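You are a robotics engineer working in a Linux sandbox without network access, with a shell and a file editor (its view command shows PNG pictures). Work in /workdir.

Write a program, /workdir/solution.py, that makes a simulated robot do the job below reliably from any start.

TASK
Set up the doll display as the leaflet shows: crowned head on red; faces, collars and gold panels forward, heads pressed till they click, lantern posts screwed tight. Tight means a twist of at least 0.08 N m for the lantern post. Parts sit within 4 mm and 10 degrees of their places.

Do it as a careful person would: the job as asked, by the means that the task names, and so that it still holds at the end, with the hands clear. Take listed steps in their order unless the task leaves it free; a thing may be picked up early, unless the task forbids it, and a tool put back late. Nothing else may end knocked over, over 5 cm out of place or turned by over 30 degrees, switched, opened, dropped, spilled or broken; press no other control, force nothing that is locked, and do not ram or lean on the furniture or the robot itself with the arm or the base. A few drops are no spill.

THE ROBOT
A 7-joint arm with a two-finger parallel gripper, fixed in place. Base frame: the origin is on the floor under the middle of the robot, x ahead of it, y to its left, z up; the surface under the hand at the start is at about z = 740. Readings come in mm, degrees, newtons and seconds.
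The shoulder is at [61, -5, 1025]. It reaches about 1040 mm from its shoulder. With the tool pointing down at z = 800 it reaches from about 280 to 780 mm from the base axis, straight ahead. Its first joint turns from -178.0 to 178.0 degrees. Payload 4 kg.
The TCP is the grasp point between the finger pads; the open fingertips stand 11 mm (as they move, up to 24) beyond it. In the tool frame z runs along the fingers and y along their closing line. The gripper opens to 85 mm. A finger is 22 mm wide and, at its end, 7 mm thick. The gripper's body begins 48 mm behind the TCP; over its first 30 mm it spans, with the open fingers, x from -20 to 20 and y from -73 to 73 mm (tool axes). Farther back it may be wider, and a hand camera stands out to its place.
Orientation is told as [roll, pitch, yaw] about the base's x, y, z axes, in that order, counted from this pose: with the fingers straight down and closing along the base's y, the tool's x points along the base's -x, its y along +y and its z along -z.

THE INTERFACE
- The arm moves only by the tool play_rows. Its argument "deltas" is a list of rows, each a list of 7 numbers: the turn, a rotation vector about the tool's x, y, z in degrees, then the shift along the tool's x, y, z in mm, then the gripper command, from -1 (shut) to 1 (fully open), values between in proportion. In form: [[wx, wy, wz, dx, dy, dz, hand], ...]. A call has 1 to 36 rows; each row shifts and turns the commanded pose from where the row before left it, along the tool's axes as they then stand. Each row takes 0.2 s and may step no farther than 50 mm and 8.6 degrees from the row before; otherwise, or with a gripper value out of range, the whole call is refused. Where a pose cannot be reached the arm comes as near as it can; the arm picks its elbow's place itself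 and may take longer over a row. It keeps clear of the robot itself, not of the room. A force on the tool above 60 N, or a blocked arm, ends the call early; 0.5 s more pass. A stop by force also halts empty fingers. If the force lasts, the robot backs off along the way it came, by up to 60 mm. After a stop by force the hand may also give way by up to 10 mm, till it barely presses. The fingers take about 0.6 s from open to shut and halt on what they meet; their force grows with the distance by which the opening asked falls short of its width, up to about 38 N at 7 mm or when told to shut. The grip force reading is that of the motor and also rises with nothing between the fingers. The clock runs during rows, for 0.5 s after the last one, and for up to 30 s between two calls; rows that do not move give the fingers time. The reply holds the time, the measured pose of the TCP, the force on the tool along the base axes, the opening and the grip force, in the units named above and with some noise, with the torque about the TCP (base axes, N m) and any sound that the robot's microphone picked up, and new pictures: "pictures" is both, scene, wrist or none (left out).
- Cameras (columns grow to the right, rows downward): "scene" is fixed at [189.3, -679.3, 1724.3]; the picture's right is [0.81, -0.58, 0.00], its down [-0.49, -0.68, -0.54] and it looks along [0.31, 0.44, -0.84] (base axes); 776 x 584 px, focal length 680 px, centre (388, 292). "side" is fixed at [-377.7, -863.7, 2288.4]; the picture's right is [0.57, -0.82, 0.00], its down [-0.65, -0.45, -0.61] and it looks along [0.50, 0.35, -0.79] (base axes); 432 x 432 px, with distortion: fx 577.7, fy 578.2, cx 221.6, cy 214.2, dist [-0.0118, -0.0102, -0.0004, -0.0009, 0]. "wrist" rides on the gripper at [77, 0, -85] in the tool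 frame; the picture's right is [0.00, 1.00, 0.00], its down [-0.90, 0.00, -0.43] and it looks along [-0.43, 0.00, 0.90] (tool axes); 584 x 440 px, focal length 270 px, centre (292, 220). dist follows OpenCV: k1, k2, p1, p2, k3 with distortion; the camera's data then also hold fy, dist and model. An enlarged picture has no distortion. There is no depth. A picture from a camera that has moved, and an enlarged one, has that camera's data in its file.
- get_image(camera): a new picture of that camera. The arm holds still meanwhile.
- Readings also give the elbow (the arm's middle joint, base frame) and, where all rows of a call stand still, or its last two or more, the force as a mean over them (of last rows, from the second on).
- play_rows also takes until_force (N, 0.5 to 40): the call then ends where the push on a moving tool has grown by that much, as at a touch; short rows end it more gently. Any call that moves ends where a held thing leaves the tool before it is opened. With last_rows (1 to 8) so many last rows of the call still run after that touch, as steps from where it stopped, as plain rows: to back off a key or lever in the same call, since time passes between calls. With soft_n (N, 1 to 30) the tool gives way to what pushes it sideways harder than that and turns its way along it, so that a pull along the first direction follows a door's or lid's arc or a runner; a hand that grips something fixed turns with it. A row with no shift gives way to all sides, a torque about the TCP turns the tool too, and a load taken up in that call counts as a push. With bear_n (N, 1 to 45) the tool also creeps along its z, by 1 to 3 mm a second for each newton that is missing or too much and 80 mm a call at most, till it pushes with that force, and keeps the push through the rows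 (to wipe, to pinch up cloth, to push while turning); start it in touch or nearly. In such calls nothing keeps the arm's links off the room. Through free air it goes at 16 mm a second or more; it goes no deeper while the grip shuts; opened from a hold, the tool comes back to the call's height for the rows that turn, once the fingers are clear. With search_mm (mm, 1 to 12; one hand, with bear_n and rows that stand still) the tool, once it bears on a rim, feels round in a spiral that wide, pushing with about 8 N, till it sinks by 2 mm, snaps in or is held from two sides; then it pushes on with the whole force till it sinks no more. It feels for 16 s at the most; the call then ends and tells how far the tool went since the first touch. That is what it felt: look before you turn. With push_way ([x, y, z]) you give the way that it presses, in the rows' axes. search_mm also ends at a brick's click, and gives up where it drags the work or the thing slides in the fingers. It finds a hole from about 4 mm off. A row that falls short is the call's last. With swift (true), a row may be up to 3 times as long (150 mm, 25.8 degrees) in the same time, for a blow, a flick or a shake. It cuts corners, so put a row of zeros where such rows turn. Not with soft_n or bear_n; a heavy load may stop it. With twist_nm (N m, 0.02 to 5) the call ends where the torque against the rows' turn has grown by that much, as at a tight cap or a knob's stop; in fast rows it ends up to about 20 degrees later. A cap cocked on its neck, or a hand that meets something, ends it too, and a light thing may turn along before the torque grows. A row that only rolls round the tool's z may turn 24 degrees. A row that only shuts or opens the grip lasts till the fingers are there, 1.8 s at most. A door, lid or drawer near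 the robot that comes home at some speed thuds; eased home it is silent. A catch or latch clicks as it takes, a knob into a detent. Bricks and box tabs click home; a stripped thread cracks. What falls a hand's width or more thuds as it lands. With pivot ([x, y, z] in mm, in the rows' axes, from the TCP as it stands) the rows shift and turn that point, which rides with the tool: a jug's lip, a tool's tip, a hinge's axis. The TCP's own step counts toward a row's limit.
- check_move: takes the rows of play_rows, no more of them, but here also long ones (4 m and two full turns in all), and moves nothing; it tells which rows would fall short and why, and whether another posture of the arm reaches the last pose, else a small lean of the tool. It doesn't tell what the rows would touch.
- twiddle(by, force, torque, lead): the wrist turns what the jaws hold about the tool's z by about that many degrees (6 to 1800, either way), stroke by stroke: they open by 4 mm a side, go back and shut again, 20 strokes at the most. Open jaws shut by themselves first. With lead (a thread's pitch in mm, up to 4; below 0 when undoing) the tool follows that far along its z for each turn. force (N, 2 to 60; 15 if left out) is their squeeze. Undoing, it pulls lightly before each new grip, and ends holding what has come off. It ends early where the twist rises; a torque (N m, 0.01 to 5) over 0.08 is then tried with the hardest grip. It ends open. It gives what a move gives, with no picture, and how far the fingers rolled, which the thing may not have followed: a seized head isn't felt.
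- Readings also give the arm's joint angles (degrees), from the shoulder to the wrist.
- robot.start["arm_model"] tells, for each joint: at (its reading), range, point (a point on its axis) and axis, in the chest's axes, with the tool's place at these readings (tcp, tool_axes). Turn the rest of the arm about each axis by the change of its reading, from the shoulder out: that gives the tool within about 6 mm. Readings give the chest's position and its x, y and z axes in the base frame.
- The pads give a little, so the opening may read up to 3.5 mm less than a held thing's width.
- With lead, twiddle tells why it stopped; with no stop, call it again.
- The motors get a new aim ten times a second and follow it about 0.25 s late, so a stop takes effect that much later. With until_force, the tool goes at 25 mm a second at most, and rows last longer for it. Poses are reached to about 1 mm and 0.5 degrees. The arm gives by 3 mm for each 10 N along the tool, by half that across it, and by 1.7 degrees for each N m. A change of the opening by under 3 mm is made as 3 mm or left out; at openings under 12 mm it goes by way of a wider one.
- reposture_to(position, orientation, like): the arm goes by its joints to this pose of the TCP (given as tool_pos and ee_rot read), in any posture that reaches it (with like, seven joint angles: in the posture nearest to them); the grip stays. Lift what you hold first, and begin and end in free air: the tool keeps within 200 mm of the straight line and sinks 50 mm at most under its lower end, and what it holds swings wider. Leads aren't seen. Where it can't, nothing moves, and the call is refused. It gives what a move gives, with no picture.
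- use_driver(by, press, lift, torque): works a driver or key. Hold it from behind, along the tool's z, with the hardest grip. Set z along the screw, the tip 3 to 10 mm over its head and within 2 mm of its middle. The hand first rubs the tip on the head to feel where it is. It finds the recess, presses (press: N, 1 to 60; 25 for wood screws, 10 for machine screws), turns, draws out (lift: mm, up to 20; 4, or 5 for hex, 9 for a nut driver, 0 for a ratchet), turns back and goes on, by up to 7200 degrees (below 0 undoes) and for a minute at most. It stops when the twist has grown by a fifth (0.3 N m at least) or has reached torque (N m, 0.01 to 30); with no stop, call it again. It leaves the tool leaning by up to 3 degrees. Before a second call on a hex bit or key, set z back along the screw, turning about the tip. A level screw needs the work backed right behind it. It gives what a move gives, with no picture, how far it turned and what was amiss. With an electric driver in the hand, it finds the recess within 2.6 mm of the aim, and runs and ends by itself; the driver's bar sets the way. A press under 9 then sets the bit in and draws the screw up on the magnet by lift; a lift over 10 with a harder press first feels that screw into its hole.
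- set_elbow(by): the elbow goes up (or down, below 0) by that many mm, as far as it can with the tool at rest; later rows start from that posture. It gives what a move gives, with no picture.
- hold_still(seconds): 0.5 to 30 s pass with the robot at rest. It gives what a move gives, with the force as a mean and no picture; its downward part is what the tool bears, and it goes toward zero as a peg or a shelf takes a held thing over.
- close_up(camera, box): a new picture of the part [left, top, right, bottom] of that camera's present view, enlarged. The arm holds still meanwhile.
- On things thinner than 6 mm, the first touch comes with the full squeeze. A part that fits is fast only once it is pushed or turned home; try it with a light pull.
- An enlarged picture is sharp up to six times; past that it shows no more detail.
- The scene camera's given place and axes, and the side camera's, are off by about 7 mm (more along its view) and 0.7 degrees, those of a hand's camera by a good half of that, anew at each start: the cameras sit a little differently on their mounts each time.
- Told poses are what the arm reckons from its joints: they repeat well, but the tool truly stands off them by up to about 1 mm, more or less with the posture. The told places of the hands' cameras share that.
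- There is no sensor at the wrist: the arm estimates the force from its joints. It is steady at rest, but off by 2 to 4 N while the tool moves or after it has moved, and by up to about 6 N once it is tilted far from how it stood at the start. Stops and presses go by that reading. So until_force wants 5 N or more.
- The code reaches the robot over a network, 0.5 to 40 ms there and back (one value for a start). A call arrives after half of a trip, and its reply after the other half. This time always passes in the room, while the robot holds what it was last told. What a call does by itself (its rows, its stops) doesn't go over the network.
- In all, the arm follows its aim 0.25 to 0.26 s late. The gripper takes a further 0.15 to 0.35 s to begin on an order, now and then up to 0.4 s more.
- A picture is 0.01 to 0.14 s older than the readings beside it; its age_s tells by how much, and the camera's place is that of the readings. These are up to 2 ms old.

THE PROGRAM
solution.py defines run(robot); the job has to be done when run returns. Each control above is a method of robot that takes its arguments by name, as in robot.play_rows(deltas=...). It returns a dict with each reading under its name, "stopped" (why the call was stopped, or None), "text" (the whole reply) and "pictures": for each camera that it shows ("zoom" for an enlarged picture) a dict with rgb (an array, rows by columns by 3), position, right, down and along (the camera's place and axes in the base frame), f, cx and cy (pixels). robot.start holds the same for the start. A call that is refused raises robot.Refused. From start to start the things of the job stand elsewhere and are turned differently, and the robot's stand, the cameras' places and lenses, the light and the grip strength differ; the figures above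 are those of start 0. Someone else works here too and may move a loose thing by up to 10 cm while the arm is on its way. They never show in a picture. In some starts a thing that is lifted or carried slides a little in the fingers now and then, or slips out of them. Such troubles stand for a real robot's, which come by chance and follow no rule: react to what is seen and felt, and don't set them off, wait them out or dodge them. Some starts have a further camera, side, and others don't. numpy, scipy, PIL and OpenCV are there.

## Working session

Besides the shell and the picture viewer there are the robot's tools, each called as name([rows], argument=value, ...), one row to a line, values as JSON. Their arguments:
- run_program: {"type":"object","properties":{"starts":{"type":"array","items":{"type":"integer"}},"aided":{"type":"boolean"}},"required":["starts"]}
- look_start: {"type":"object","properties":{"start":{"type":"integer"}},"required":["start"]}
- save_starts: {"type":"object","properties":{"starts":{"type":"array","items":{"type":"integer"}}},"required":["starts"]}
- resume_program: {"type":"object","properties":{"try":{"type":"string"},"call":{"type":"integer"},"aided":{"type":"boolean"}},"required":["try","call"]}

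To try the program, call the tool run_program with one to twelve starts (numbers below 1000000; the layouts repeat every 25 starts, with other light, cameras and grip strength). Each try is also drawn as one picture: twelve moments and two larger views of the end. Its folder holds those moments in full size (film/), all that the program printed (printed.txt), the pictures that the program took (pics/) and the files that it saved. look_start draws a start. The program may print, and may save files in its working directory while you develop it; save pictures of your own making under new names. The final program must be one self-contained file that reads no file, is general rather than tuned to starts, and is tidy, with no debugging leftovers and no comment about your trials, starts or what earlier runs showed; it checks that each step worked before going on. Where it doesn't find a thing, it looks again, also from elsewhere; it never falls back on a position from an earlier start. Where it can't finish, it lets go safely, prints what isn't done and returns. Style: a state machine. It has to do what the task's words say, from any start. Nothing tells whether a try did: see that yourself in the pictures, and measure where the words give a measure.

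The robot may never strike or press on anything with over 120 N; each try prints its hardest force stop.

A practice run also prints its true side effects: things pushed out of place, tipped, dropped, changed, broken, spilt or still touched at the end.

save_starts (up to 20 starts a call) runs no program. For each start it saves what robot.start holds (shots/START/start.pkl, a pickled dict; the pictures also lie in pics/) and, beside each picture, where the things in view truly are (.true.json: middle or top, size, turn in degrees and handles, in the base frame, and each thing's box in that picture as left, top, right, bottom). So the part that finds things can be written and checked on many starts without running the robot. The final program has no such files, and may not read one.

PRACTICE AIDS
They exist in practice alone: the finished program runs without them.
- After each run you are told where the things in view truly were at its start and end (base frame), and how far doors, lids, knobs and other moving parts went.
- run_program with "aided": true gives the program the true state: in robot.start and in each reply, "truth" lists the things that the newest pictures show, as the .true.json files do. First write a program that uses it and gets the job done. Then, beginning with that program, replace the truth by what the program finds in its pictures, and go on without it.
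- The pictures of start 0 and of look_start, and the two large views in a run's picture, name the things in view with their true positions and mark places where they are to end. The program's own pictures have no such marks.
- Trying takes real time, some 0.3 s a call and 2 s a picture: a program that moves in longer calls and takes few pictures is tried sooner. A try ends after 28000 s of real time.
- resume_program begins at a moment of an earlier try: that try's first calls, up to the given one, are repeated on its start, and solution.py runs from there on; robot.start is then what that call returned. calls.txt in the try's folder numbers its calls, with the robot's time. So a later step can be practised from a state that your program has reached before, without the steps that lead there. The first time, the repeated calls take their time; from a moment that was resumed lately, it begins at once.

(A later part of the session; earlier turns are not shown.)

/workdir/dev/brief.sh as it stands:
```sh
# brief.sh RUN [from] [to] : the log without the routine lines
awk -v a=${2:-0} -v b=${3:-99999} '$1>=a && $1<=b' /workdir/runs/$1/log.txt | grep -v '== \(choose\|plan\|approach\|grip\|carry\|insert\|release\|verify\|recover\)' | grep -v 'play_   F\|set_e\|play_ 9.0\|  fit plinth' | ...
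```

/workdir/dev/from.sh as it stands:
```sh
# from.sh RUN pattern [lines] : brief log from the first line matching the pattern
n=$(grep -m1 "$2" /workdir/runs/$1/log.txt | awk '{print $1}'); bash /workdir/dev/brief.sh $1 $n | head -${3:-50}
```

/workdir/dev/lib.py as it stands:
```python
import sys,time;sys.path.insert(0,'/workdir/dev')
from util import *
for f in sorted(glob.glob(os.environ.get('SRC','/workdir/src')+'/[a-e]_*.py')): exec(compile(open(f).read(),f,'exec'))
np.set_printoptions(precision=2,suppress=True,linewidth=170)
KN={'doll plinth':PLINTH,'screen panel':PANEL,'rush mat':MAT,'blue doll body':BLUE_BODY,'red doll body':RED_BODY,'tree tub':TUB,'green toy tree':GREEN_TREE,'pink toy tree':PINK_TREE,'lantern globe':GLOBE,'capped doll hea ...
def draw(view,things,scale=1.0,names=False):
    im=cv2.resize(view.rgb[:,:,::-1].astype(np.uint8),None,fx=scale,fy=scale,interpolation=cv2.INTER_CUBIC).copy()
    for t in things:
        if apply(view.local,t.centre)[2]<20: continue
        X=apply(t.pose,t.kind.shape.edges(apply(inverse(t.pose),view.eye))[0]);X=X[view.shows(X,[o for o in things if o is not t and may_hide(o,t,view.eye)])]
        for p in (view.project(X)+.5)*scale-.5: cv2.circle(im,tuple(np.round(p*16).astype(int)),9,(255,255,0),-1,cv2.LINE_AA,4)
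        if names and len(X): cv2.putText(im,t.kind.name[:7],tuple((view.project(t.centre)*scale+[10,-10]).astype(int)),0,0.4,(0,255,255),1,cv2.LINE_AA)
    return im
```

```bash
cd /workdir; cat src/b_parts.py
```

```text
# ---------------------------------------------------------------------------- the kit
# A part's origin is the middle of the face that it is seated on; z is up and -y is its front.

def bearing(x, y):
    """The angle round a part, counted from its front."""
    return np.degrees(np.arctan2(x, -y))


def curve(points):
    points = np.asarray(points, float)
    return points, unit(np.gradient(points, axis=0))


def around(radius, angle, z):
    """The points at these radii, bearings and heights."""
    radius, angle, z = np.broadcast_arrays(radius, np.radians(angle), z)
    return np.c_[radius * np.sin(angle), -radius * np.cos(angle), z]


def bore(radius, chamfer, height):
    """The marks of a chamfered round hole through a part."""
    rings = (radius + chamfer, 0), (radius, 0.85), (radius, height - 0.85), (radius + chamfer, height)
    return [circle(r, shift(0, 0, z)) for r, z in rings]


def square_bore(width, height):
    return [rectangle(width, width, shift(0, 0, z)) for z in (0, height)]


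def tub_shape():
    def paint(x, y, z, material):
        material[np.hypot(x, y) < 4.2] = "any"

    hoops = [circle(14 + 3 * z / 26, shift(0, 0, z)) for z in (4.7, 6.3, 18.7, 20.3)]
    wall = Lathe([(0, 0, "wood"), (14, 0, "wood"), (17, 26, "wood"), (0, 26, "wood")])
    return Shape([wall], bore(4.2, 1.05, 26) + hoops, paint)


def post_shape():
    return Shape([Lathe([(0, 0, "black"), (12.35, 0, "black"), (12.35, 7.5, "black"), (9.15, 13.7, "black"),
                         (6.7, 13.7, "black"), (6.7, 58, "gold"), (10.8, 64, "gold"), (2.85, 64, "gold"),
                         (2.85, 82.9, "gold"), (2.05, 83.7, "gold"), (0, 83.7, "gold")])])


def mat_shape():
    def paint(x, y, z, material):
        material[(abs(y) > 23.7) | (np.maximum(abs(x), abs(y)) < 4.5)] = "any"

    return Shape([Box((69.6, 47.6, 13.7), "rush")], square_bore(8.85, 13.7), paint)


def body_shape(cloth):
    def girth(z):
        return 25.9 * np.sqrt(1 - ((z - 14) / 31) ** 2)

    def collar(angle):
        return 27.5 + 14 * abs(angle) / 87

    def paint(x, y, z, material):
        angle = bearing(x, y)
        robe = material == cloth
        material[robe & (abs(angle) < 45) & (z < 22)] = "any"
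        material[robe & (abs(angle) < 87) & (abs(z - collar(angle) + 3.7) < 1.2)] = "gold"
        material[robe & (abs(angle) < 87) & (abs(z - collar(angle)) < 1.2)] = "white"
        material[np.maximum(abs(x), abs(y)) < 4.3] = "any"

    heights = np.linspace(16, 41, 22)
    seams = [curve(around(girth(heights) + 0.3, angle + np.degrees(side / girth(heights)), heights))
             for angle in (-150, -90, 90, 150) for side in (-0.55, 0.55)]
    robe = Lathe([(0, 0, "wood")] + arc(25.9, 23, 14, 0, 14, cloth, 5)[:-1] + arc(25.9, 31, 14, 14, 42.9, cloth)[:-1]
                 + [(9.3, 43.2, "wood"), (0, 43.2, "wood")])
    return Shape([robe], square_bore(8.55, 43.2) + seams, paint)


def head_shape(headgear, nape):
    """nape is the height at which the hair ends behind."""
    def girth(z):
        return np.sqrt(14.7 ** 2 - (z - 15.8) ** 2)

    def paint(x, y, z, material):
        material[(material == "black") & (z < np.where(abs(bearing(x, y)) < 62, 21.7, nape))] = "white"

    heights = np.linspace(nape + 1, 21, 14)
    hairline = [curve(around(girth(heights), side, heights)) for side in (-62, 62)]
    hairline += [curve(around(girth(21.7), np.linspace(-58, 58, 24), 21.7))]
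    if nape > 4:
        hairline += [curve(around(girth(nape), np.linspace(66, 294, 36), nape))]
    neck = Lathe([(0, -13.5, "wood"), (3.2, -13.5, "wood"), (4, -12.5, "wood"), (4, 0, "white"), (8, 0, "white"),
                  (8, 3.2, "white"), (0, 3.2, "white")])
    return Shape([neck, Lathe(arc(14.7, 14.7, 15.8, 1.1, 30.5, "black", 20))] + headgear, hairline, paint)


def crown():
    spikes = rod(7.5, 7, "any", shift(0, 0, 35.2), crisp=False)
    return [Lathe([(0, 29, "gold"), (6.2, 29, "gold"), (8.75, 35.2, "gold"), (0, 35.2, "gold")]), spikes]


def cap():
    tail = Box((7, 2.2, 19), "black", shift(0, 5, 33.4))
    return [Lathe([(0, 29, "black"), (7, 29, "black"), (5.3, 36, "black"), (0, 36, "black")]), tail]


def globe_shape():
    def paint(x, y, z, material):
        material[np.hypot(x, y) < 4] = "any"

    paper = Lathe([(0, 0, "white")] + arc(21, 21, 17, 0, 34, "white") + [(0, 34, "white")])
    return Shape([paper], bore(3.35, 1.05, 34), paint)


def tree_shape(leaves):
    return Shape([rod(3.9, 31, "bark"), Lathe(arc(20, 20, 49.5, 29.5, 69.5, leaves, 20))])


def panel_shape():
    def paint(x, y, z, material):
        material[(y < -2.8) & (abs(x) < 37.1) & (abs(z - 62.2) < 57.8)] = "gilt"

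    return Shape([Box((81.7, 5.8, 124.5), "black")], [rectangle(74.2, 115.6, shift(0, -2.95, 62.2) @ turn("x", 90))], paint)


STUDS = [shift(x, -8) for x in (-133, 133)]
DOWELS = [shift(x, -60) for x in (-82, 82)]
PEGS = [shift(x, 8) for x in (-42, 42)]
SLOTS = [shift(-87.75, 56.05) @ turn("z", 20), shift(0, 72), shift(87.75, 56.05) @ turn("z", -20)]
BLOCK_HOLES = [shift(x, y, 20) for x in (-30, 30) for y in (-30, 30)]
RACK_SLOTS = [shift(0, y, 4) for y in (-50, 0, 50)]


def plinth_shape():
    """The origin is the middle of the felt."""
    def paint(x, y, z, material):
        material[(abs(z) < 0.1) & (abs(x) < 154) & (abs(y) < 84)] = "felt"

    solids = [Box((320, 180, 24), "black", shift(0, 0, -24), crisp=False)]
    solids += [rod(3, 11.6, "gold", stud, 0.9) for stud in STUDS] + [rod(4, 9.2, "wood", dowel, 0.7) for dowel in DOWELS]
    solids += [Box((8.4, 8.4, 30), "wood", peg) for peg in PEGS] + [Box((90, 16, 15.3), "black", slot) for slot in SLOTS]
    return Shape(solids, [rectangle(308, 168.2, np.eye(4))], paint)


def leaflet_shape():
    """The origin is the middle of the lower edge."""
    def paint(x, y, z, material):
        material[(z > 14) & (z < 75) & (abs(x) < 60) | (z > 14) & (z < 60) & (abs(x + 135) < 40)] = "any"
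        material[(x > 78) & (x < 200) & (z > 10) & (z < 66) & (y < z * np.tan(np.radians(30.5)) + 1)] = "felt"

    board = Box((420, 12, 300), "white", turn("x", -30.5) @ shift(0, 6), crisp=False)
    return Shape([board], [rectangle(420, 300, turn("x", 59.5) @ shift(0, 150))], paint)


@dataclass(frozen=True)
class Grip:
    """A way to pinch a part across its axis."""
    height: float
    width: float
    depths: tuple                  # how far the fingertips may pass the axis, the best first
    yaws: tuple = ()               # of the tool about the part's axis; any if none is given
    pitches: tuple = (0, 135)      # the least and the most between the tool's axis and the part's
    cants: tuple = (0,)            # of the closing line, out of the plane across the part's axis
    cost: float = 0

    def tool(self, yaw, pitch, cant=0):
        """The tool's pose in the part's frame."""
        depth = shift(0, 0, self.depths[0] - fingertip(self.width))
        return shift(0, 0, self.height) @ turn("z", yaw) @ turn("x", cant) @ turn("y", pitch) @ FLIP @ depth


@dataclass(eq=False)
class Kind:
    name: str
    shape: Shape
    colour: str                    # the material by which it is spotted
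    period: float = 0              # the turn after which it looks the same; 0 if it is round
    grips: tuple = ()
    lead: float = 0                # how far above its seat it meets what holds it
    rests: tuple = (np.eye(4),)    # how it can lie on a flat top
    usual: int = 1                 # how many of these ways, counted from the first, it comes in
    proud: float = 0               # how far above its seat it stands till it is pressed or screwed
    plain: float = 1               # the share of its surface that is free of ornaments

    def __post_init__(self):
        points, _, areas, materials = self.shape.surface(4.0)
        self.patch = np.average(points, axis=0, weights=areas * (materials == self.colour))
        self.patch_radius = np.sqrt(areas[materials == self.colour].sum()) / 3
        self.rest_groups = [rests for rests in (self.rests[:self.usual], self.rests[self.usual:]) if rests]


@dataclass(eq=False)
class Thing:
    kind: Kind
    place: np.ndarray = None       # its pose in the frame of its holder, or in the base frame; None if unknown
    holder: object = None          # the thing or the arm that it moves with
    askew: bool = False            # whether it lies on or against other things

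    @property
    def known(self):
        return self.place is not None and getattr(self.holder, "known", True)

    @property
    def pose(self):
        return self.place if self.holder is None else self.holder.pose @ self.place

    @pose.setter
    def pose(self, pose):
        self.place = pose if self.holder is None else inverse(self.holder.pose) @ pose

    @property
    def centre(self):
        return apply(self.pose, self.kind.shape.centre)

    def hand_over(self, holder):
        pose, self.holder = self.pose, holder
        self.pose = pose


def lying(tilt, height, radius, roll=0.0):
    """A part tipped by an angle, with its axis this radius above the top at this height on it."""
    return shift(0, 0, radius) @ turn("x", tilt) @ shift(0, 0, -height) @ turn("z", roll)


def body_kind(name, cloth):
    return Kind(name, body_shape(cloth), cloth, 360, (Grip(14, 51.8, (10, 7, 4)),), 18.5, plain=0.6)


def head_kind(name, shape):
    rests = tuple(lying(tilt, 15.8, 14.7, roll) for tilt in (90, 70, 110) for roll in range(90, 450, 45))
    return Kind(name, shape, "black", 360, (Grip(15.8, 29.4, (12, 8, 5, 3), cants=(0, 15, -15, 30, -30)),), 13.5, rests, 8, 4.5)


def tree_kind(name, leaves):
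    return Kind(name, tree_shape(leaves), leaves, 0, (Grip(49.5, 40, (15, 10, 6)),), 16.8,
                (np.eye(4), lying(71, 49.5, 20)), plain=0.85)


PLINTH = Kind("plinth", plinth_shape(), "felt", 360, rests=(shift(0, 0, 24),))
LEAFLET = Kind("leaflet", leaflet_shape(), "felt", 360)
BLOCK = Kind("block", Shape([Box((110, 110, 20), "wood")], [circle(4.45, hole) for hole in BLOCK_HOLES]), "wood", 90)
RACK = Kind("rack", Shape([Box((106.6, 136.3, 26), "wood")]), "wood", 360)
TUB = Kind("tub", tub_shape(), "wood", 0, (Grip(24, 34, (18, 14, 10, 6)),), 9.2,
           (np.eye(4), lying(180, 13, 13), lying(83.4, 13, 15.4)))
POST = Kind("lantern post", post_shape(), "black", 0,
            (Grip(63, 21.6, (10, 6), pitches=(0, 40)), Grip(3.75, 24.7, (9, 6, 3), pitches=(75, 105), cost=4),
             *[Grip(height, 13.4, (10, 6, 4, 2), pitches=(32, 135), cost=cost) for height, cost in ((27, 2), (46, 2), (38, 1))]), 11.6,
            (lying(91.3, 38, 11.5), np.eye(4)), proud=4.5)
MAT = Kind("mat", mat_shape(), "rush", 180,
           (Grip(7, 47.6, (4.5, 2, 0, -2), (0, 180)), Grip(7, 69.6, (4.5, 2, 0, -2), (90, 270), cost=1)), 32,
           (np.eye(4), lying(90, 6.85, 23.8)))
BLUE_BODY, RED_BODY = body_kind("blue body", "blue"), body_kind("red body", "red")
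CAPPED_HEAD = head_kind("capped head", head_shape(cap(), 9.7))
CROWNED_HEAD = head_kind("crowned head", head_shape(crown(), 3.2))
GLOBE = Kind("lantern globe", globe_shape(), "white", 0, (Grip(17, 42, (13, 10, 7)),), 19.7, (np.eye(4), lying(90, 17, 21)))
GREEN_TREE, PINK_TREE = tree_kind("green tree", "green"), tree_kind("pink tree", "pink")
# A panel that lies flat is caught by its edges with no more than a corner of each finger.
PANEL = Kind("screen panel", panel_shape(), "black", 360,
             (Grip(108, 5.8, (10,), (0, 180)), Grip(108, 81.7, (8,), (90, 270), cost=2),
              *[Grip(75, 81.7, (depth,), (90, 270), (pitch, pitch), cost=6)
                for pitch, depth in ((45, -8), (60, -3.9), (75, -0.8), (90, 2), (105, -0.8), (120, -3.9))]), 15,
             (lying(90, 62, 2.9), lying(-90, 62, 2.9), np.eye(4)), 2)

BY_FACES = PANEL.grips[0]
BODIES = (BLUE_BODY, RED_BODY)
HEADS = (CAPPED_HEAD, CROWNED_HEAD)
TREES = (GREEN_TREE, PINK_TREE)
REVERSIBLE = (MAT, GLOBE)

# The parts in the order of the leaflet's steps, with their places on the plinth.
LEAFLET_ORDER = [
    *[(TUB, seat) for seat in DOWELS],
    *[(POST, seat) for seat in STUDS],
    *[(MAT, seat) for seat in PEGS],
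    *[(kind, shift(0, 0, 13.7) @ seat) for kind, seat in zip(BODIES, PEGS)],
    *[(kind, shift(0, 0, 56.9) @ seat) for kind, seat in zip(HEADS, PEGS)],
    *[(GLOBE, shift(0, 0, 64) @ seat) for seat in STUDS],
    *[(kind, shift(0, 0, 9.2) @ seat) for kind, seat in zip(TREES, DOWELS)],
    *[(PANEL, seat) for seat in SLOTS],
]


def alike(kind, pose):
    """Poses in which a part looks the same."""
    return [pose @ turn("z", angle) for angle in np.arange(0, 360, kind.period or 15)]


def twist_between(pose, reference):
    """The turn about its own z that brings a pose nearest to the reference."""
    between = inverse(pose) @ reference
    return heading([between[0, 0] + between[1, 1], between[1, 0] - between[0, 1]])


def matched(period, pose, reference):
    """Of the poses in which a part of this period looks the same, the one that is nearest to the reference."""
    angle = twist_between(pose, reference)
    return pose @ turn("z", angle - (wrap(angle, period) if period else 0))


def mismatch(kind, pose, reference):
    """The distance and the angle between two poses of a part, as far as they show."""
    middles = [apply(p, (0, 0, kind.shape.centre[2])) for p in (pose, reference)]
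    return np.linalg.norm(np.subtract(*middles)), np.linalg.norm(difference(matched(kind.period, pose, reference), reference)[3:])
```

View /workdir/runs/036_start207/film.png

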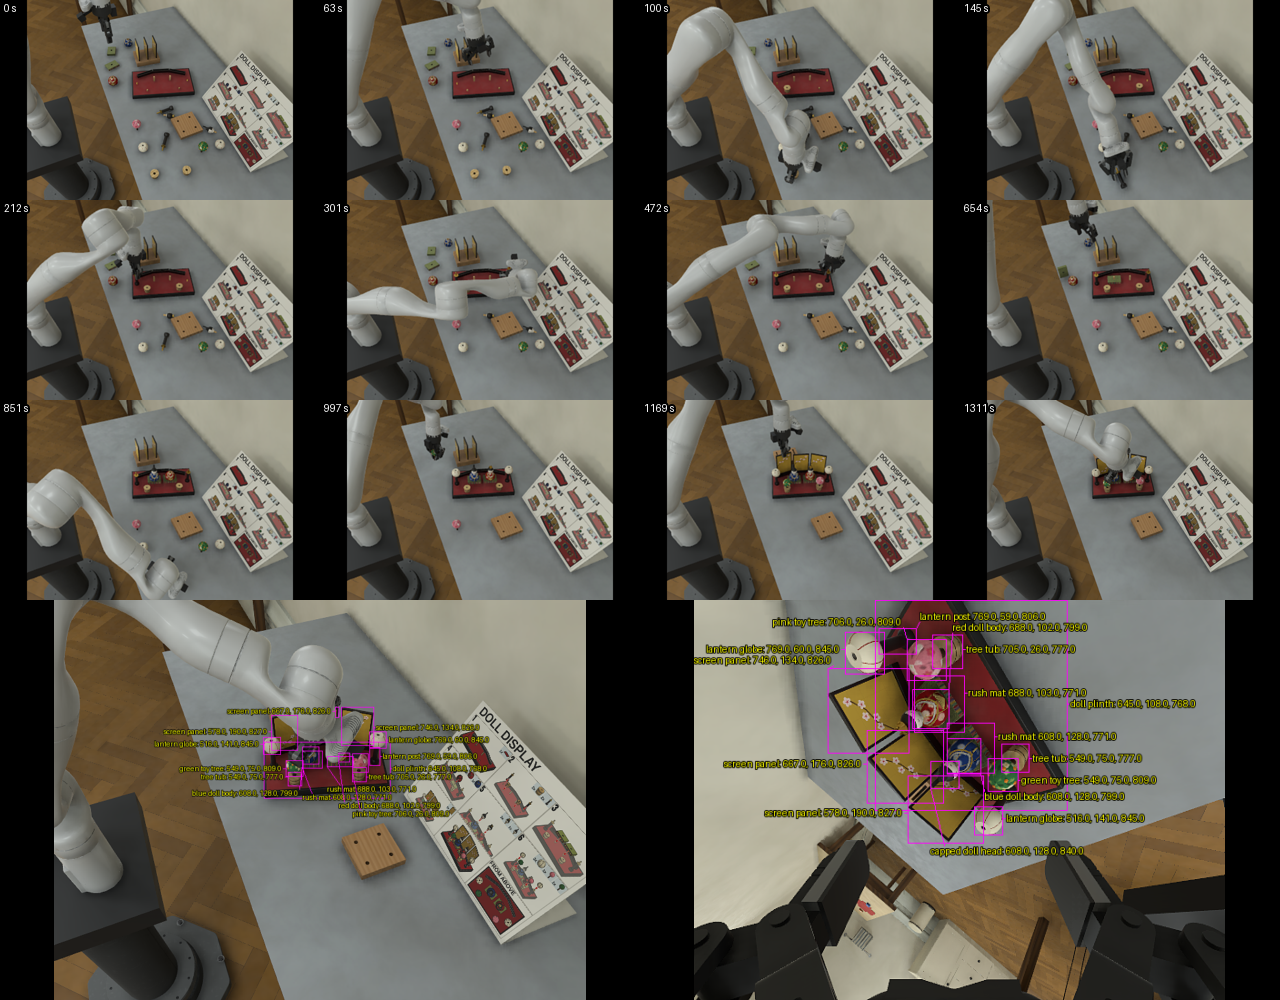

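```bash
cd /workdir; ls runs/036_start207/film runs/036_start207/pics | head -30; bash dev/from.sh 036_start205 'green tree' 70
```

```text
runs/036_start207/film:
00_0s.png
01_63s.png
02_100s.png
03_145s.png
04_212s.png
05_301s.png
06_472s.png
07_654s.png
08_851s.png
09_997s.png
10_1169s.png
11_1311s.png

runs/036_start207/pics:
000_scene.json
000_scene.png
000_side.json
000_side.png
000_wrist.json
000_wrist.png
008_wrist.json
008_wrist.png
010_wrist.json
010_wrist.png
012_wrist.json
012_wrist.png
015_wrist.json
015_wrist.png
017_wrist.json
 387 629 fit lantern globe q=0.75 [-0.4 0.3 -0.3 0 0 0 ]
 387 629 plan plinth w 40 gaps (62, 62) cost 0.1 tilt 0 0 cpu 0.0
 389 631 best_fit green tree q=0.72 [-0.7 0.4 0 0 0 0 ]
 390 631 pinpoint green tree q=0.84 [0.3 -0.1 0 0 0 0 ]
 397 642 best_fit plinth q=0.69 [0.2 -0.1 0 0 0 0.1]
 398 642 fit_held green tree q=0.28 [11.8 -0.2 -6.1 -0.1 18.1 0 ]
 398 642 !! Trouble('it could not be made out in the fingers') 
 399 644 plan plinth w 40 gaps (53, 53) cost 0.7 tilt 0 18 cpu 0.0
 401 648 best_fit plinth q=0.69 [-0.2 -0.1 0 0 0 -0.1]
 402 648 fit_held green tree q=0.43 [-30.4 -1.2 -0.1 0.8 -26.7 0 ]
 402 648 plan plinth w 40 gaps (62, 62) cost 0.4 tilt 18 9 cpu 0.0
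 404 652 best_fit plinth q=0.69 [0.2 0.1 0 0 0 0 ]
 405 652 fit_held green tree q=0.49 [0.3 0 -0.5 -0.2 0.4 0 ]
 406 652 14.0 [0.1 -0.4 19.2 -0.1 0 -0.2] F [3.0, -0.5, 2.0] gap 38.9 
 408 655 7.0 [0.4 0.1 -2.9 -0.1 0 0.3] F [2.0, -0.5, 1.9] gap 38.9 
 409 657 7.0 [0.3 -0.1 -8.6 -0.1 0 0.3] F [1.9, -1.5, 2.3] gap 38.9 
 410 660 == put_down green tree
 412 664 7.0 [1.7 299.7 -60.1 0.5 1.3 -83. ] F [1.4, -0.4, 0.0] gap 38.9 
 414 672 == search green tree
 500 779 lost ['green tree'] askew [] cpu 20.1 mount [3.3 -3.8 -8.4 0 0 0.2]
 500 779 !! Trouble('it or the plinth was not found') 
 500 779 == search green tree
 553 843 lost ['green tree'] askew [] cpu 11.3 mount [3.3 -3.8 -8.4 0 0 0.2]
 553 843 !! Trouble('it or the plinth was not found') 
 553 843 == search green tree
 605 906 lost ['green tree'] askew [] cpu 10.7 mount [3.3 -3.8 -8.4 0 0 0.2]
 605 906 !! Trouble('it or the plinth was not found') 
 605 906 == search green tree
 657 969 lost ['green tree'] askew [] cpu 11.9 mount [3.3 -3.8 -8.4 0 0 0.2]
 657 969 !! Trouble('it or the plinth was not found') 
 657 969 == search green tree
 709 1037 lost ['green tree'] askew [] cpu 10.7 mount [3.3 -3.8 -8.4 0 0 0.2]
 709 1037 !! Trouble('it or the plinth was not found') 
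 710 1039 == search green tree
 763 1107 lost ['green tree'] askew [] cpu 10.8 mount [3.3 -3.8 -8.4 0 0 0.2]
 763 1107 !! Trouble('it or the plinth was not found') 
 763 1107 == search green tree
 817 1176 lost ['green tree'] askew [] cpu 10.6 mount [3.3 -3.8 -8.4 0 0 0.2]
 817 1176 !! Trouble('it or the plinth was not found') 
 817 1176 == search green tree
 870 1242 lost ['green tree'] askew [] cpu 10.7 mount [3.3 -3.8 -8.4 0 0 0.2]
 870 1242 !! Trouble('it or the plinth was not found') 
 870 1242 == search green tree
 922 1306 lost ['green tree'] askew [] cpu 10.5 mount [3.3 -3.8 -8.4 0 0 0.2]
 922 1306 !! Trouble('it or the plinth was not found') 
 922 1306 == give_up green tree
 923 1309 == report green tree
 923 1309 end real 1523 cpu 162
```

```bash
cd /workdir; cat dev/show.py | head -30; tail -30 runs/036_start207/log.txt | cut -c1-140; echo; grep -n "screen panel" runs/036_start217/log.txt | grep -v == | cut -c1-120 | head -20
```

```text
"""show.py RUN cols scale n1 n2 ... : views with the model drawn over them (fitted poses where recorded)"""
from lib import *
KINDS={k.name:k for k in list(globals().values()) if isinstance(k,Kind)}
class FakeArm:
    def __init__(s,pose): s.pose=pose
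def load_view(run,n,fitted=True):
    D=pickle.load(open('/workdir/runs/%s/v/%04d.pkl'%(run,n),'rb'));p=D['pic']
    v=View(dict(rgb=cv2.imdecode(p['jpg'],1),f=p['f'],cx=p['cx'],cy=p['cy']),D['pose'],D['gap'],D['mount']);v.set_tone(D['tone']);v.id=n;v.gap=D['gap']
    T=[Thing(KINDS[k],place) for k,place,h in D['world']];arm=FakeArm(D['pose'])
    for t,(k,place,h) in zip(T,D['world']): t.holder=None if h is None else arm if h=='arm' else T[h]
    v.fitted=[]
    f='/workdir/runs/%s/v/fits.pkl'%run
    if fitted and os.path.exists(f):
        for i,name,before,after in pickle.load(open(f,'rb')):
            if i==n:
                c=[t for t in T if t.known and t.kind.name==name]
                if c:
                    t=min(c,key=lambda t:np.linalg.norm(t.pose[:3,3]-before[:3,3]));t.pose=after;v.fitted.append(t)
    return v,T
def tile(ims,cols):
    h=max(i.shape[0] for i in ims);w=max(i.shape[1] for i in ims);rows=-(-len(ims)//cols)
    S=np.zeros((rows*h,cols*w,3),np.uint8)
    for k,i in enumerate(ims): S[k//cols*h:k//cols*h+i.shape[0],k%cols*w:k%cols*w+i.shape[1]]=i
    return S
if __name__=='__main__':
    cols,scale=int(sys.argv[2]),float(sys.argv[3]);ims=[];run=sys.argv[1]
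    for a in sys.argv[4:]:
        if '_start' in a: run=a;continue
        raw=a.endswith('r');n=int(a.rstrip('r'))
        v,T=load_view(run,n);im=draw(v,[] if raw else present(T),scale)
 823  1273     play_ 9.0  F [-1.0, 1.2, 1.5] Tz 0.05 gap 27.6 q3 -8.5   
 824  1275     play_   F [-0.9, 1.2, 1.5] Tz 0.05 gap 6.0 q3 -8.5   
 825  1277 == carry screen panel
 827  1283   best_fit plinth q=0.77 view [827] moved [ 0.4  0.6 -0.   0.   0.   0.1]
 827  1283 == slot_in screen panel
 828  1283     play_ 14.0 [  1.9  -0.   34.2   0.3 -14.8  -0. ] F [0.9, 1.3, 1.6] Tz 0.01 gap 6.0 q3 -25.9   
 830  1286     play_ 7.0 [  5.9   0.2  20.6  -0.3 -15.1   0.2] F [-0.2, 1.1, 1.8] Tz 0.03 gap 6.0 q3 -25.1   
 832  1292     play_ 7.0 [ 0.2  0.2  6.8  0.  -0.9  0.1] F [-1.3, 1.3, 2.4] Tz 0.16 gap 6.0 q3 -26.7   stopped in row 5: the force on the to
 833  1293     play_ 7.0 [ 0.3  0.4  7.  -0.2 -0.4  0.1] F [0.0, 0.6, 1.7] Tz 0.16 gap 6.0 q3 -26.6   stopped in row 3: the force on the too
 834  1294     play_ 12.0 [-0.5  0.4  6.7 -0.2 -0.4  0.1] F [0.2, 1.0, 2.3] Tz 0.14 gap 6.0 q3 -26.7   stopped in row 5: the force on the to
 834  1296 == release screen panel
 835  1296     play_   F [0.3, 1.3, 1.6] Tz 0.17 gap 27.9 q3 -26.7   
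 836  1298 == verify screen panel
 838  1306     play_   F [1.9, 0.9, 0.4] Tz 0.22 gap 85.2 q3 -7.5   
 839  1307   best_fit plinth q=0.61 view [839] moved [-1.   1.1  0.   0.   0.   0. ]
 840  1307   best_fit screen panel q=0.75 view [840] moved [-0.9 -0.3  0.1 -2.9  0.   0.2]
 840  1307 == choose 
 840  1307 == inspect screen panel
 842  1310   best_fit plinth q=0.64 view [842] moved [-0.1  0.2  0.   0.  -0.   0.1]
 843  1310   fit capped head q=0.71 view [843] moved [ 0.7 -0.3  0.   0.2 -0.6  0.7]
 844  1310   fit crowned head q=0.74 view [844] moved [ 0.1 -0.5 -0.2  0.3 -0.3 -0.7]
 845  1310   fit lantern globe q=0.68 view [845] moved [ 0.3  0.3 -0.4 -0.1  0.1  0. ]
 846  1310   fit lantern globe q=0.72 view [846] moved [ 0.2  0.1 -0.6 -0.1  0.1 -0. ]
 847  1310   fit green tree q=0.83 view [847] moved [ 0.4 -0.1  0.3 -0.1  0.1  0. ]
 848  1310   fit pink tree q=0.89 view [848] moved [ 0.9  0.5  0.6 -0.   0.   0. ]
 849  1310   best_fit screen panel q=0.85 view [849] moved [ 0.7  0.7 -0.2  0.7 -0.4 -0.1]
 850  1310   best_fit screen panel q=0.82 view [850] moved [-0.1  0.5 -0.2  0.3 -0.  -0.3]
 851  1310   best_fit screen panel q=0.77 view [851] moved [-0.4 -0.7  0.4 -2.9 -0.1  0. ]
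 851  1310 == report screen panel
 851  1310 end real 1576 cpu 127

359: 441   705   pinpoint screen panel q=0.82 view [441] moved [-0.1 -0.1 -0.   0.  -0.  -0.2]
374: 459   736   best_fit screen panel q=0.84 view [459] moved [ 0.8  1.3 -0.6  0.2 -0.2  0.3]
380: 462   743   pinpoint screen panel q=0.82 view [462] moved [-0.1 -0.2 -0.   0.  -0.  -0.5]
395: 479   775   best_fit screen panel q=0.84 view [479] moved [ 0.6 -1.  -0.5 -0.2 -3.   0. ]
401: 482   782   pinpoint screen panel q=0.85 view [482] moved [-0.4 -0.2  0.   0.  -0.  -0.4]
416: 499   810   best_fit screen panel q=0.83 view [499] moved [ 0.2 -1.  -0.8 -0.1 -0.4 -0.3]
426: 508   813   best_fit screen panel q=0.81 view [508] moved [ 0.1 -0.2  0.1  0.1 -0.1  0.2]
427: 509   813   best_fit screen panel q=0.83 view [509] moved [ 1.1 -1.7 -0.  -0.3 -3.2 -0.2]
428: 510   813   best_fit screen panel q=0.79 view [510] moved [-0.6 -1.3  0.4 -0.  -0.2  0.1]
```

```bash
cd /workdir; python dev/show.py 036_start207 3 0.8 849r 850r 851r 036_start217 459r 479r 499r 508r 509r 510r
```

```text
(no output)
```

View /tmp/s.png

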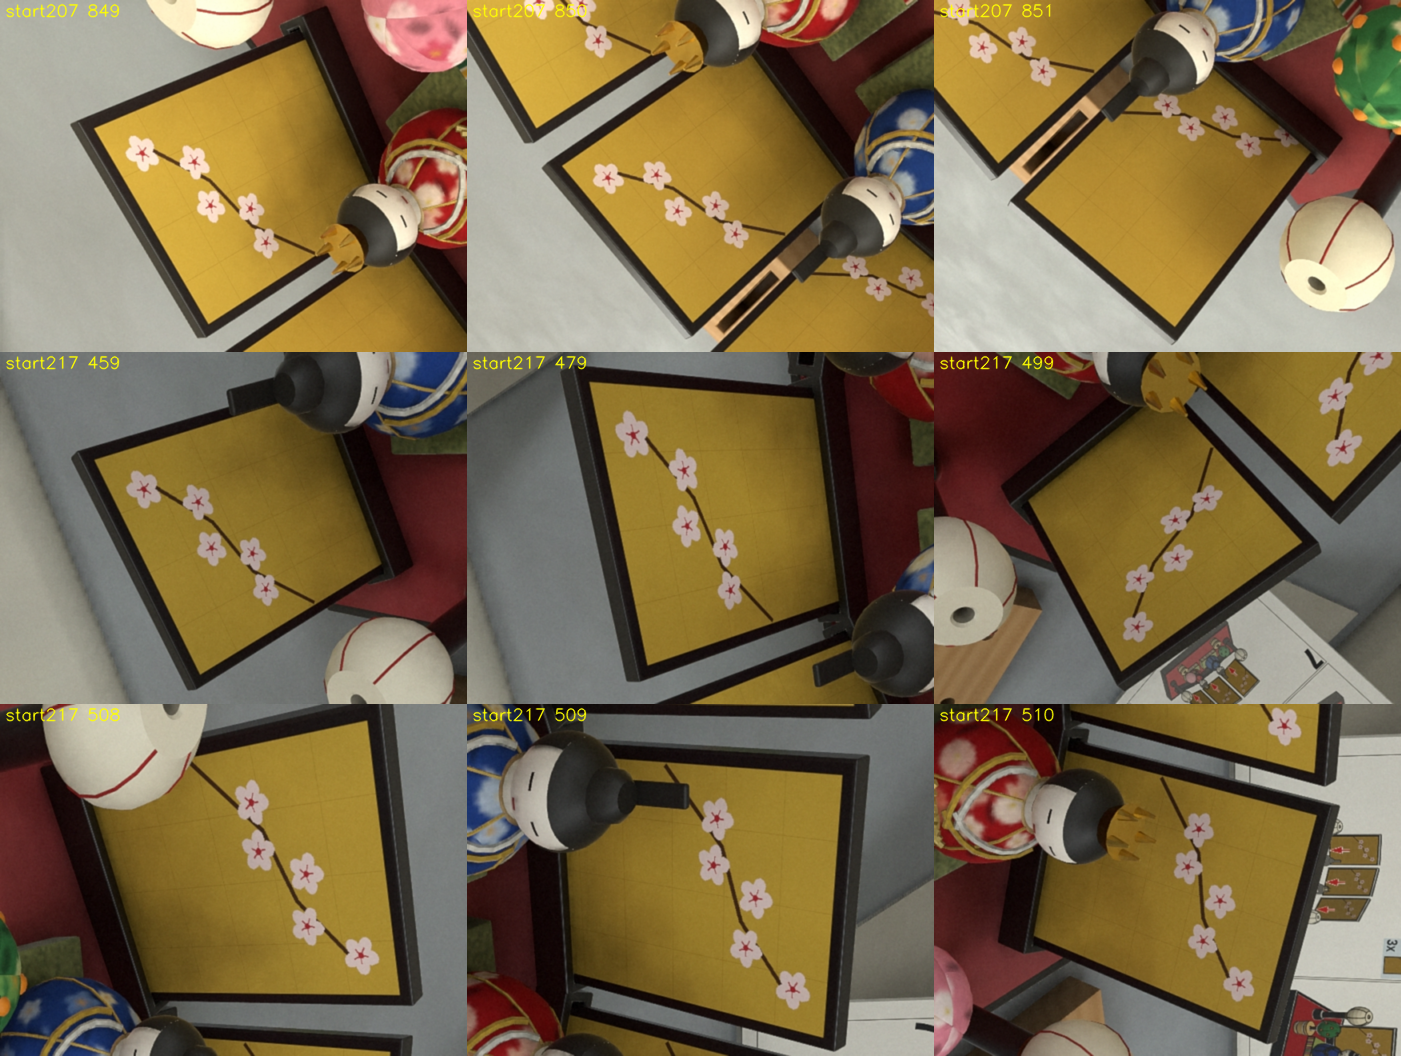

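```bash
cd /workdir; bash dev/from.sh 036_start207 'pinpoint green tree' 22; grep -n "green tree" runs/036_start207/log.txt | grep fit_held | cut -c1-120; python dev/show.py 036_start205 3 0.8 390 397r 398 401r 402 405
```

```text
 598 946 pinpoint green tree q=0.88 [-0.3 -0.1 0 0 0 0 ]
 605 956 best_fit plinth q=0.76 [-0.4 0.5 0 0 0 0 ]
 606 956 fit_held green tree q=0.4 [-31.4 0 -7. 0 -25.4 0 ]
 606 956 plan plinth w 40 gaps (62, 62) cost 1.1 tilt 0 25 cpu 0.0
 609 966 best_fit plinth q=0.72 [-0.3 0.2 0 0 0 0 ]
 610 966 fit_held green tree q=0.45 [6.4 -0.1 0.8 0.1 10.5 0.1]
 610 966 plan plinth w 40 gaps (62, 62) cost 0.5 tilt 26 15 cpu 0.0
 612 969 best_fit plinth q=0.71 [-0.1 0 0 0 0 0 ]
 613 969 fit_held green tree q=0.59 [8.8 0 -1.4 0.3 22.1 -0.1]
 613 969 plan plinth w 40 gaps (62, 62) cost 0.6 tilt 15 7 cpu 0.0
 615 976 best_fit plinth q=0.68 [0.3 -0.7 0 0 0 0 ]
 616 976 fit_held green tree q=0.5 [-7.1 -0.1 -0.4 0.3 -8.7 0 ]
 616 976 plan plinth w 40 gaps (53, 53) cost 0.2 tilt 7 2 cpu 0.0
 619 979 best_fit plinth q=0.72 [-0.3 0 0 0 0 0 ]
 620 979 fit_held green tree q=0.55 [10.9 0.1 -0.8 -0.1 12.7 0 ]
 620 979 plan plinth w 40 gaps (53, 53) cost 0.4 tilt 2 11 cpu 0.0
 622 985 best_fit plinth q=0.67 [-0.3 -0.4 0 0 0 -0.1]
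 623 985 fit_held green tree q=0.46 [-0.5 0 0 0 -0.5 0 ]
 624 985 14.0 [-0.3 -0.2 20.2 -0.2 0.1 0 ] F [-0.6, 1.7, 1.8] gap 38.7 
 625 987 7.0 [0.5 -0.5 -3.3 -0.2 0.1 0.1] F [0.8, 0.3, 1.0] gap 38.7 
 626 989 7.0 [-0.9 -0.2 -5.7 -0.3 0.2 0.1] F [0.6, -0.2, 5.5] gap 38.7 
 627 992 == put_down green tree
481: 606   956   fit_held green tree q=0.4 view [606] moved [-31.4   0.   -7.    0.  -25.4   0. ]
487: 610   966   fit_held green tree q=0.45 view [610] moved [ 6.4 -0.1  0.8  0.1 10.5  0.1]
492: 613   969   fit_held green tree q=0.59 view [613] moved [ 8.8  0.  -1.4  0.3 22.1 -0.1]
497: 616   976   fit_held green tree q=0.5 view [616] moved [-7.1 -0.1 -0.4  0.3 -8.7 -0. ]
503: 620   979   fit_held green tree q=0.55 view [620] moved [10.9  0.1 -0.8 -0.1 12.7  0. ]
508: 623   985   fit_held green tree q=0.46 view [623] moved [-0.5 -0.  -0.   0.  -0.5 -0. ]
539: 666  1060   fit_held green tree q=0.75 view [666] moved [ 0.9  1.3 -0.1 -1.   0.3  0.4]
```

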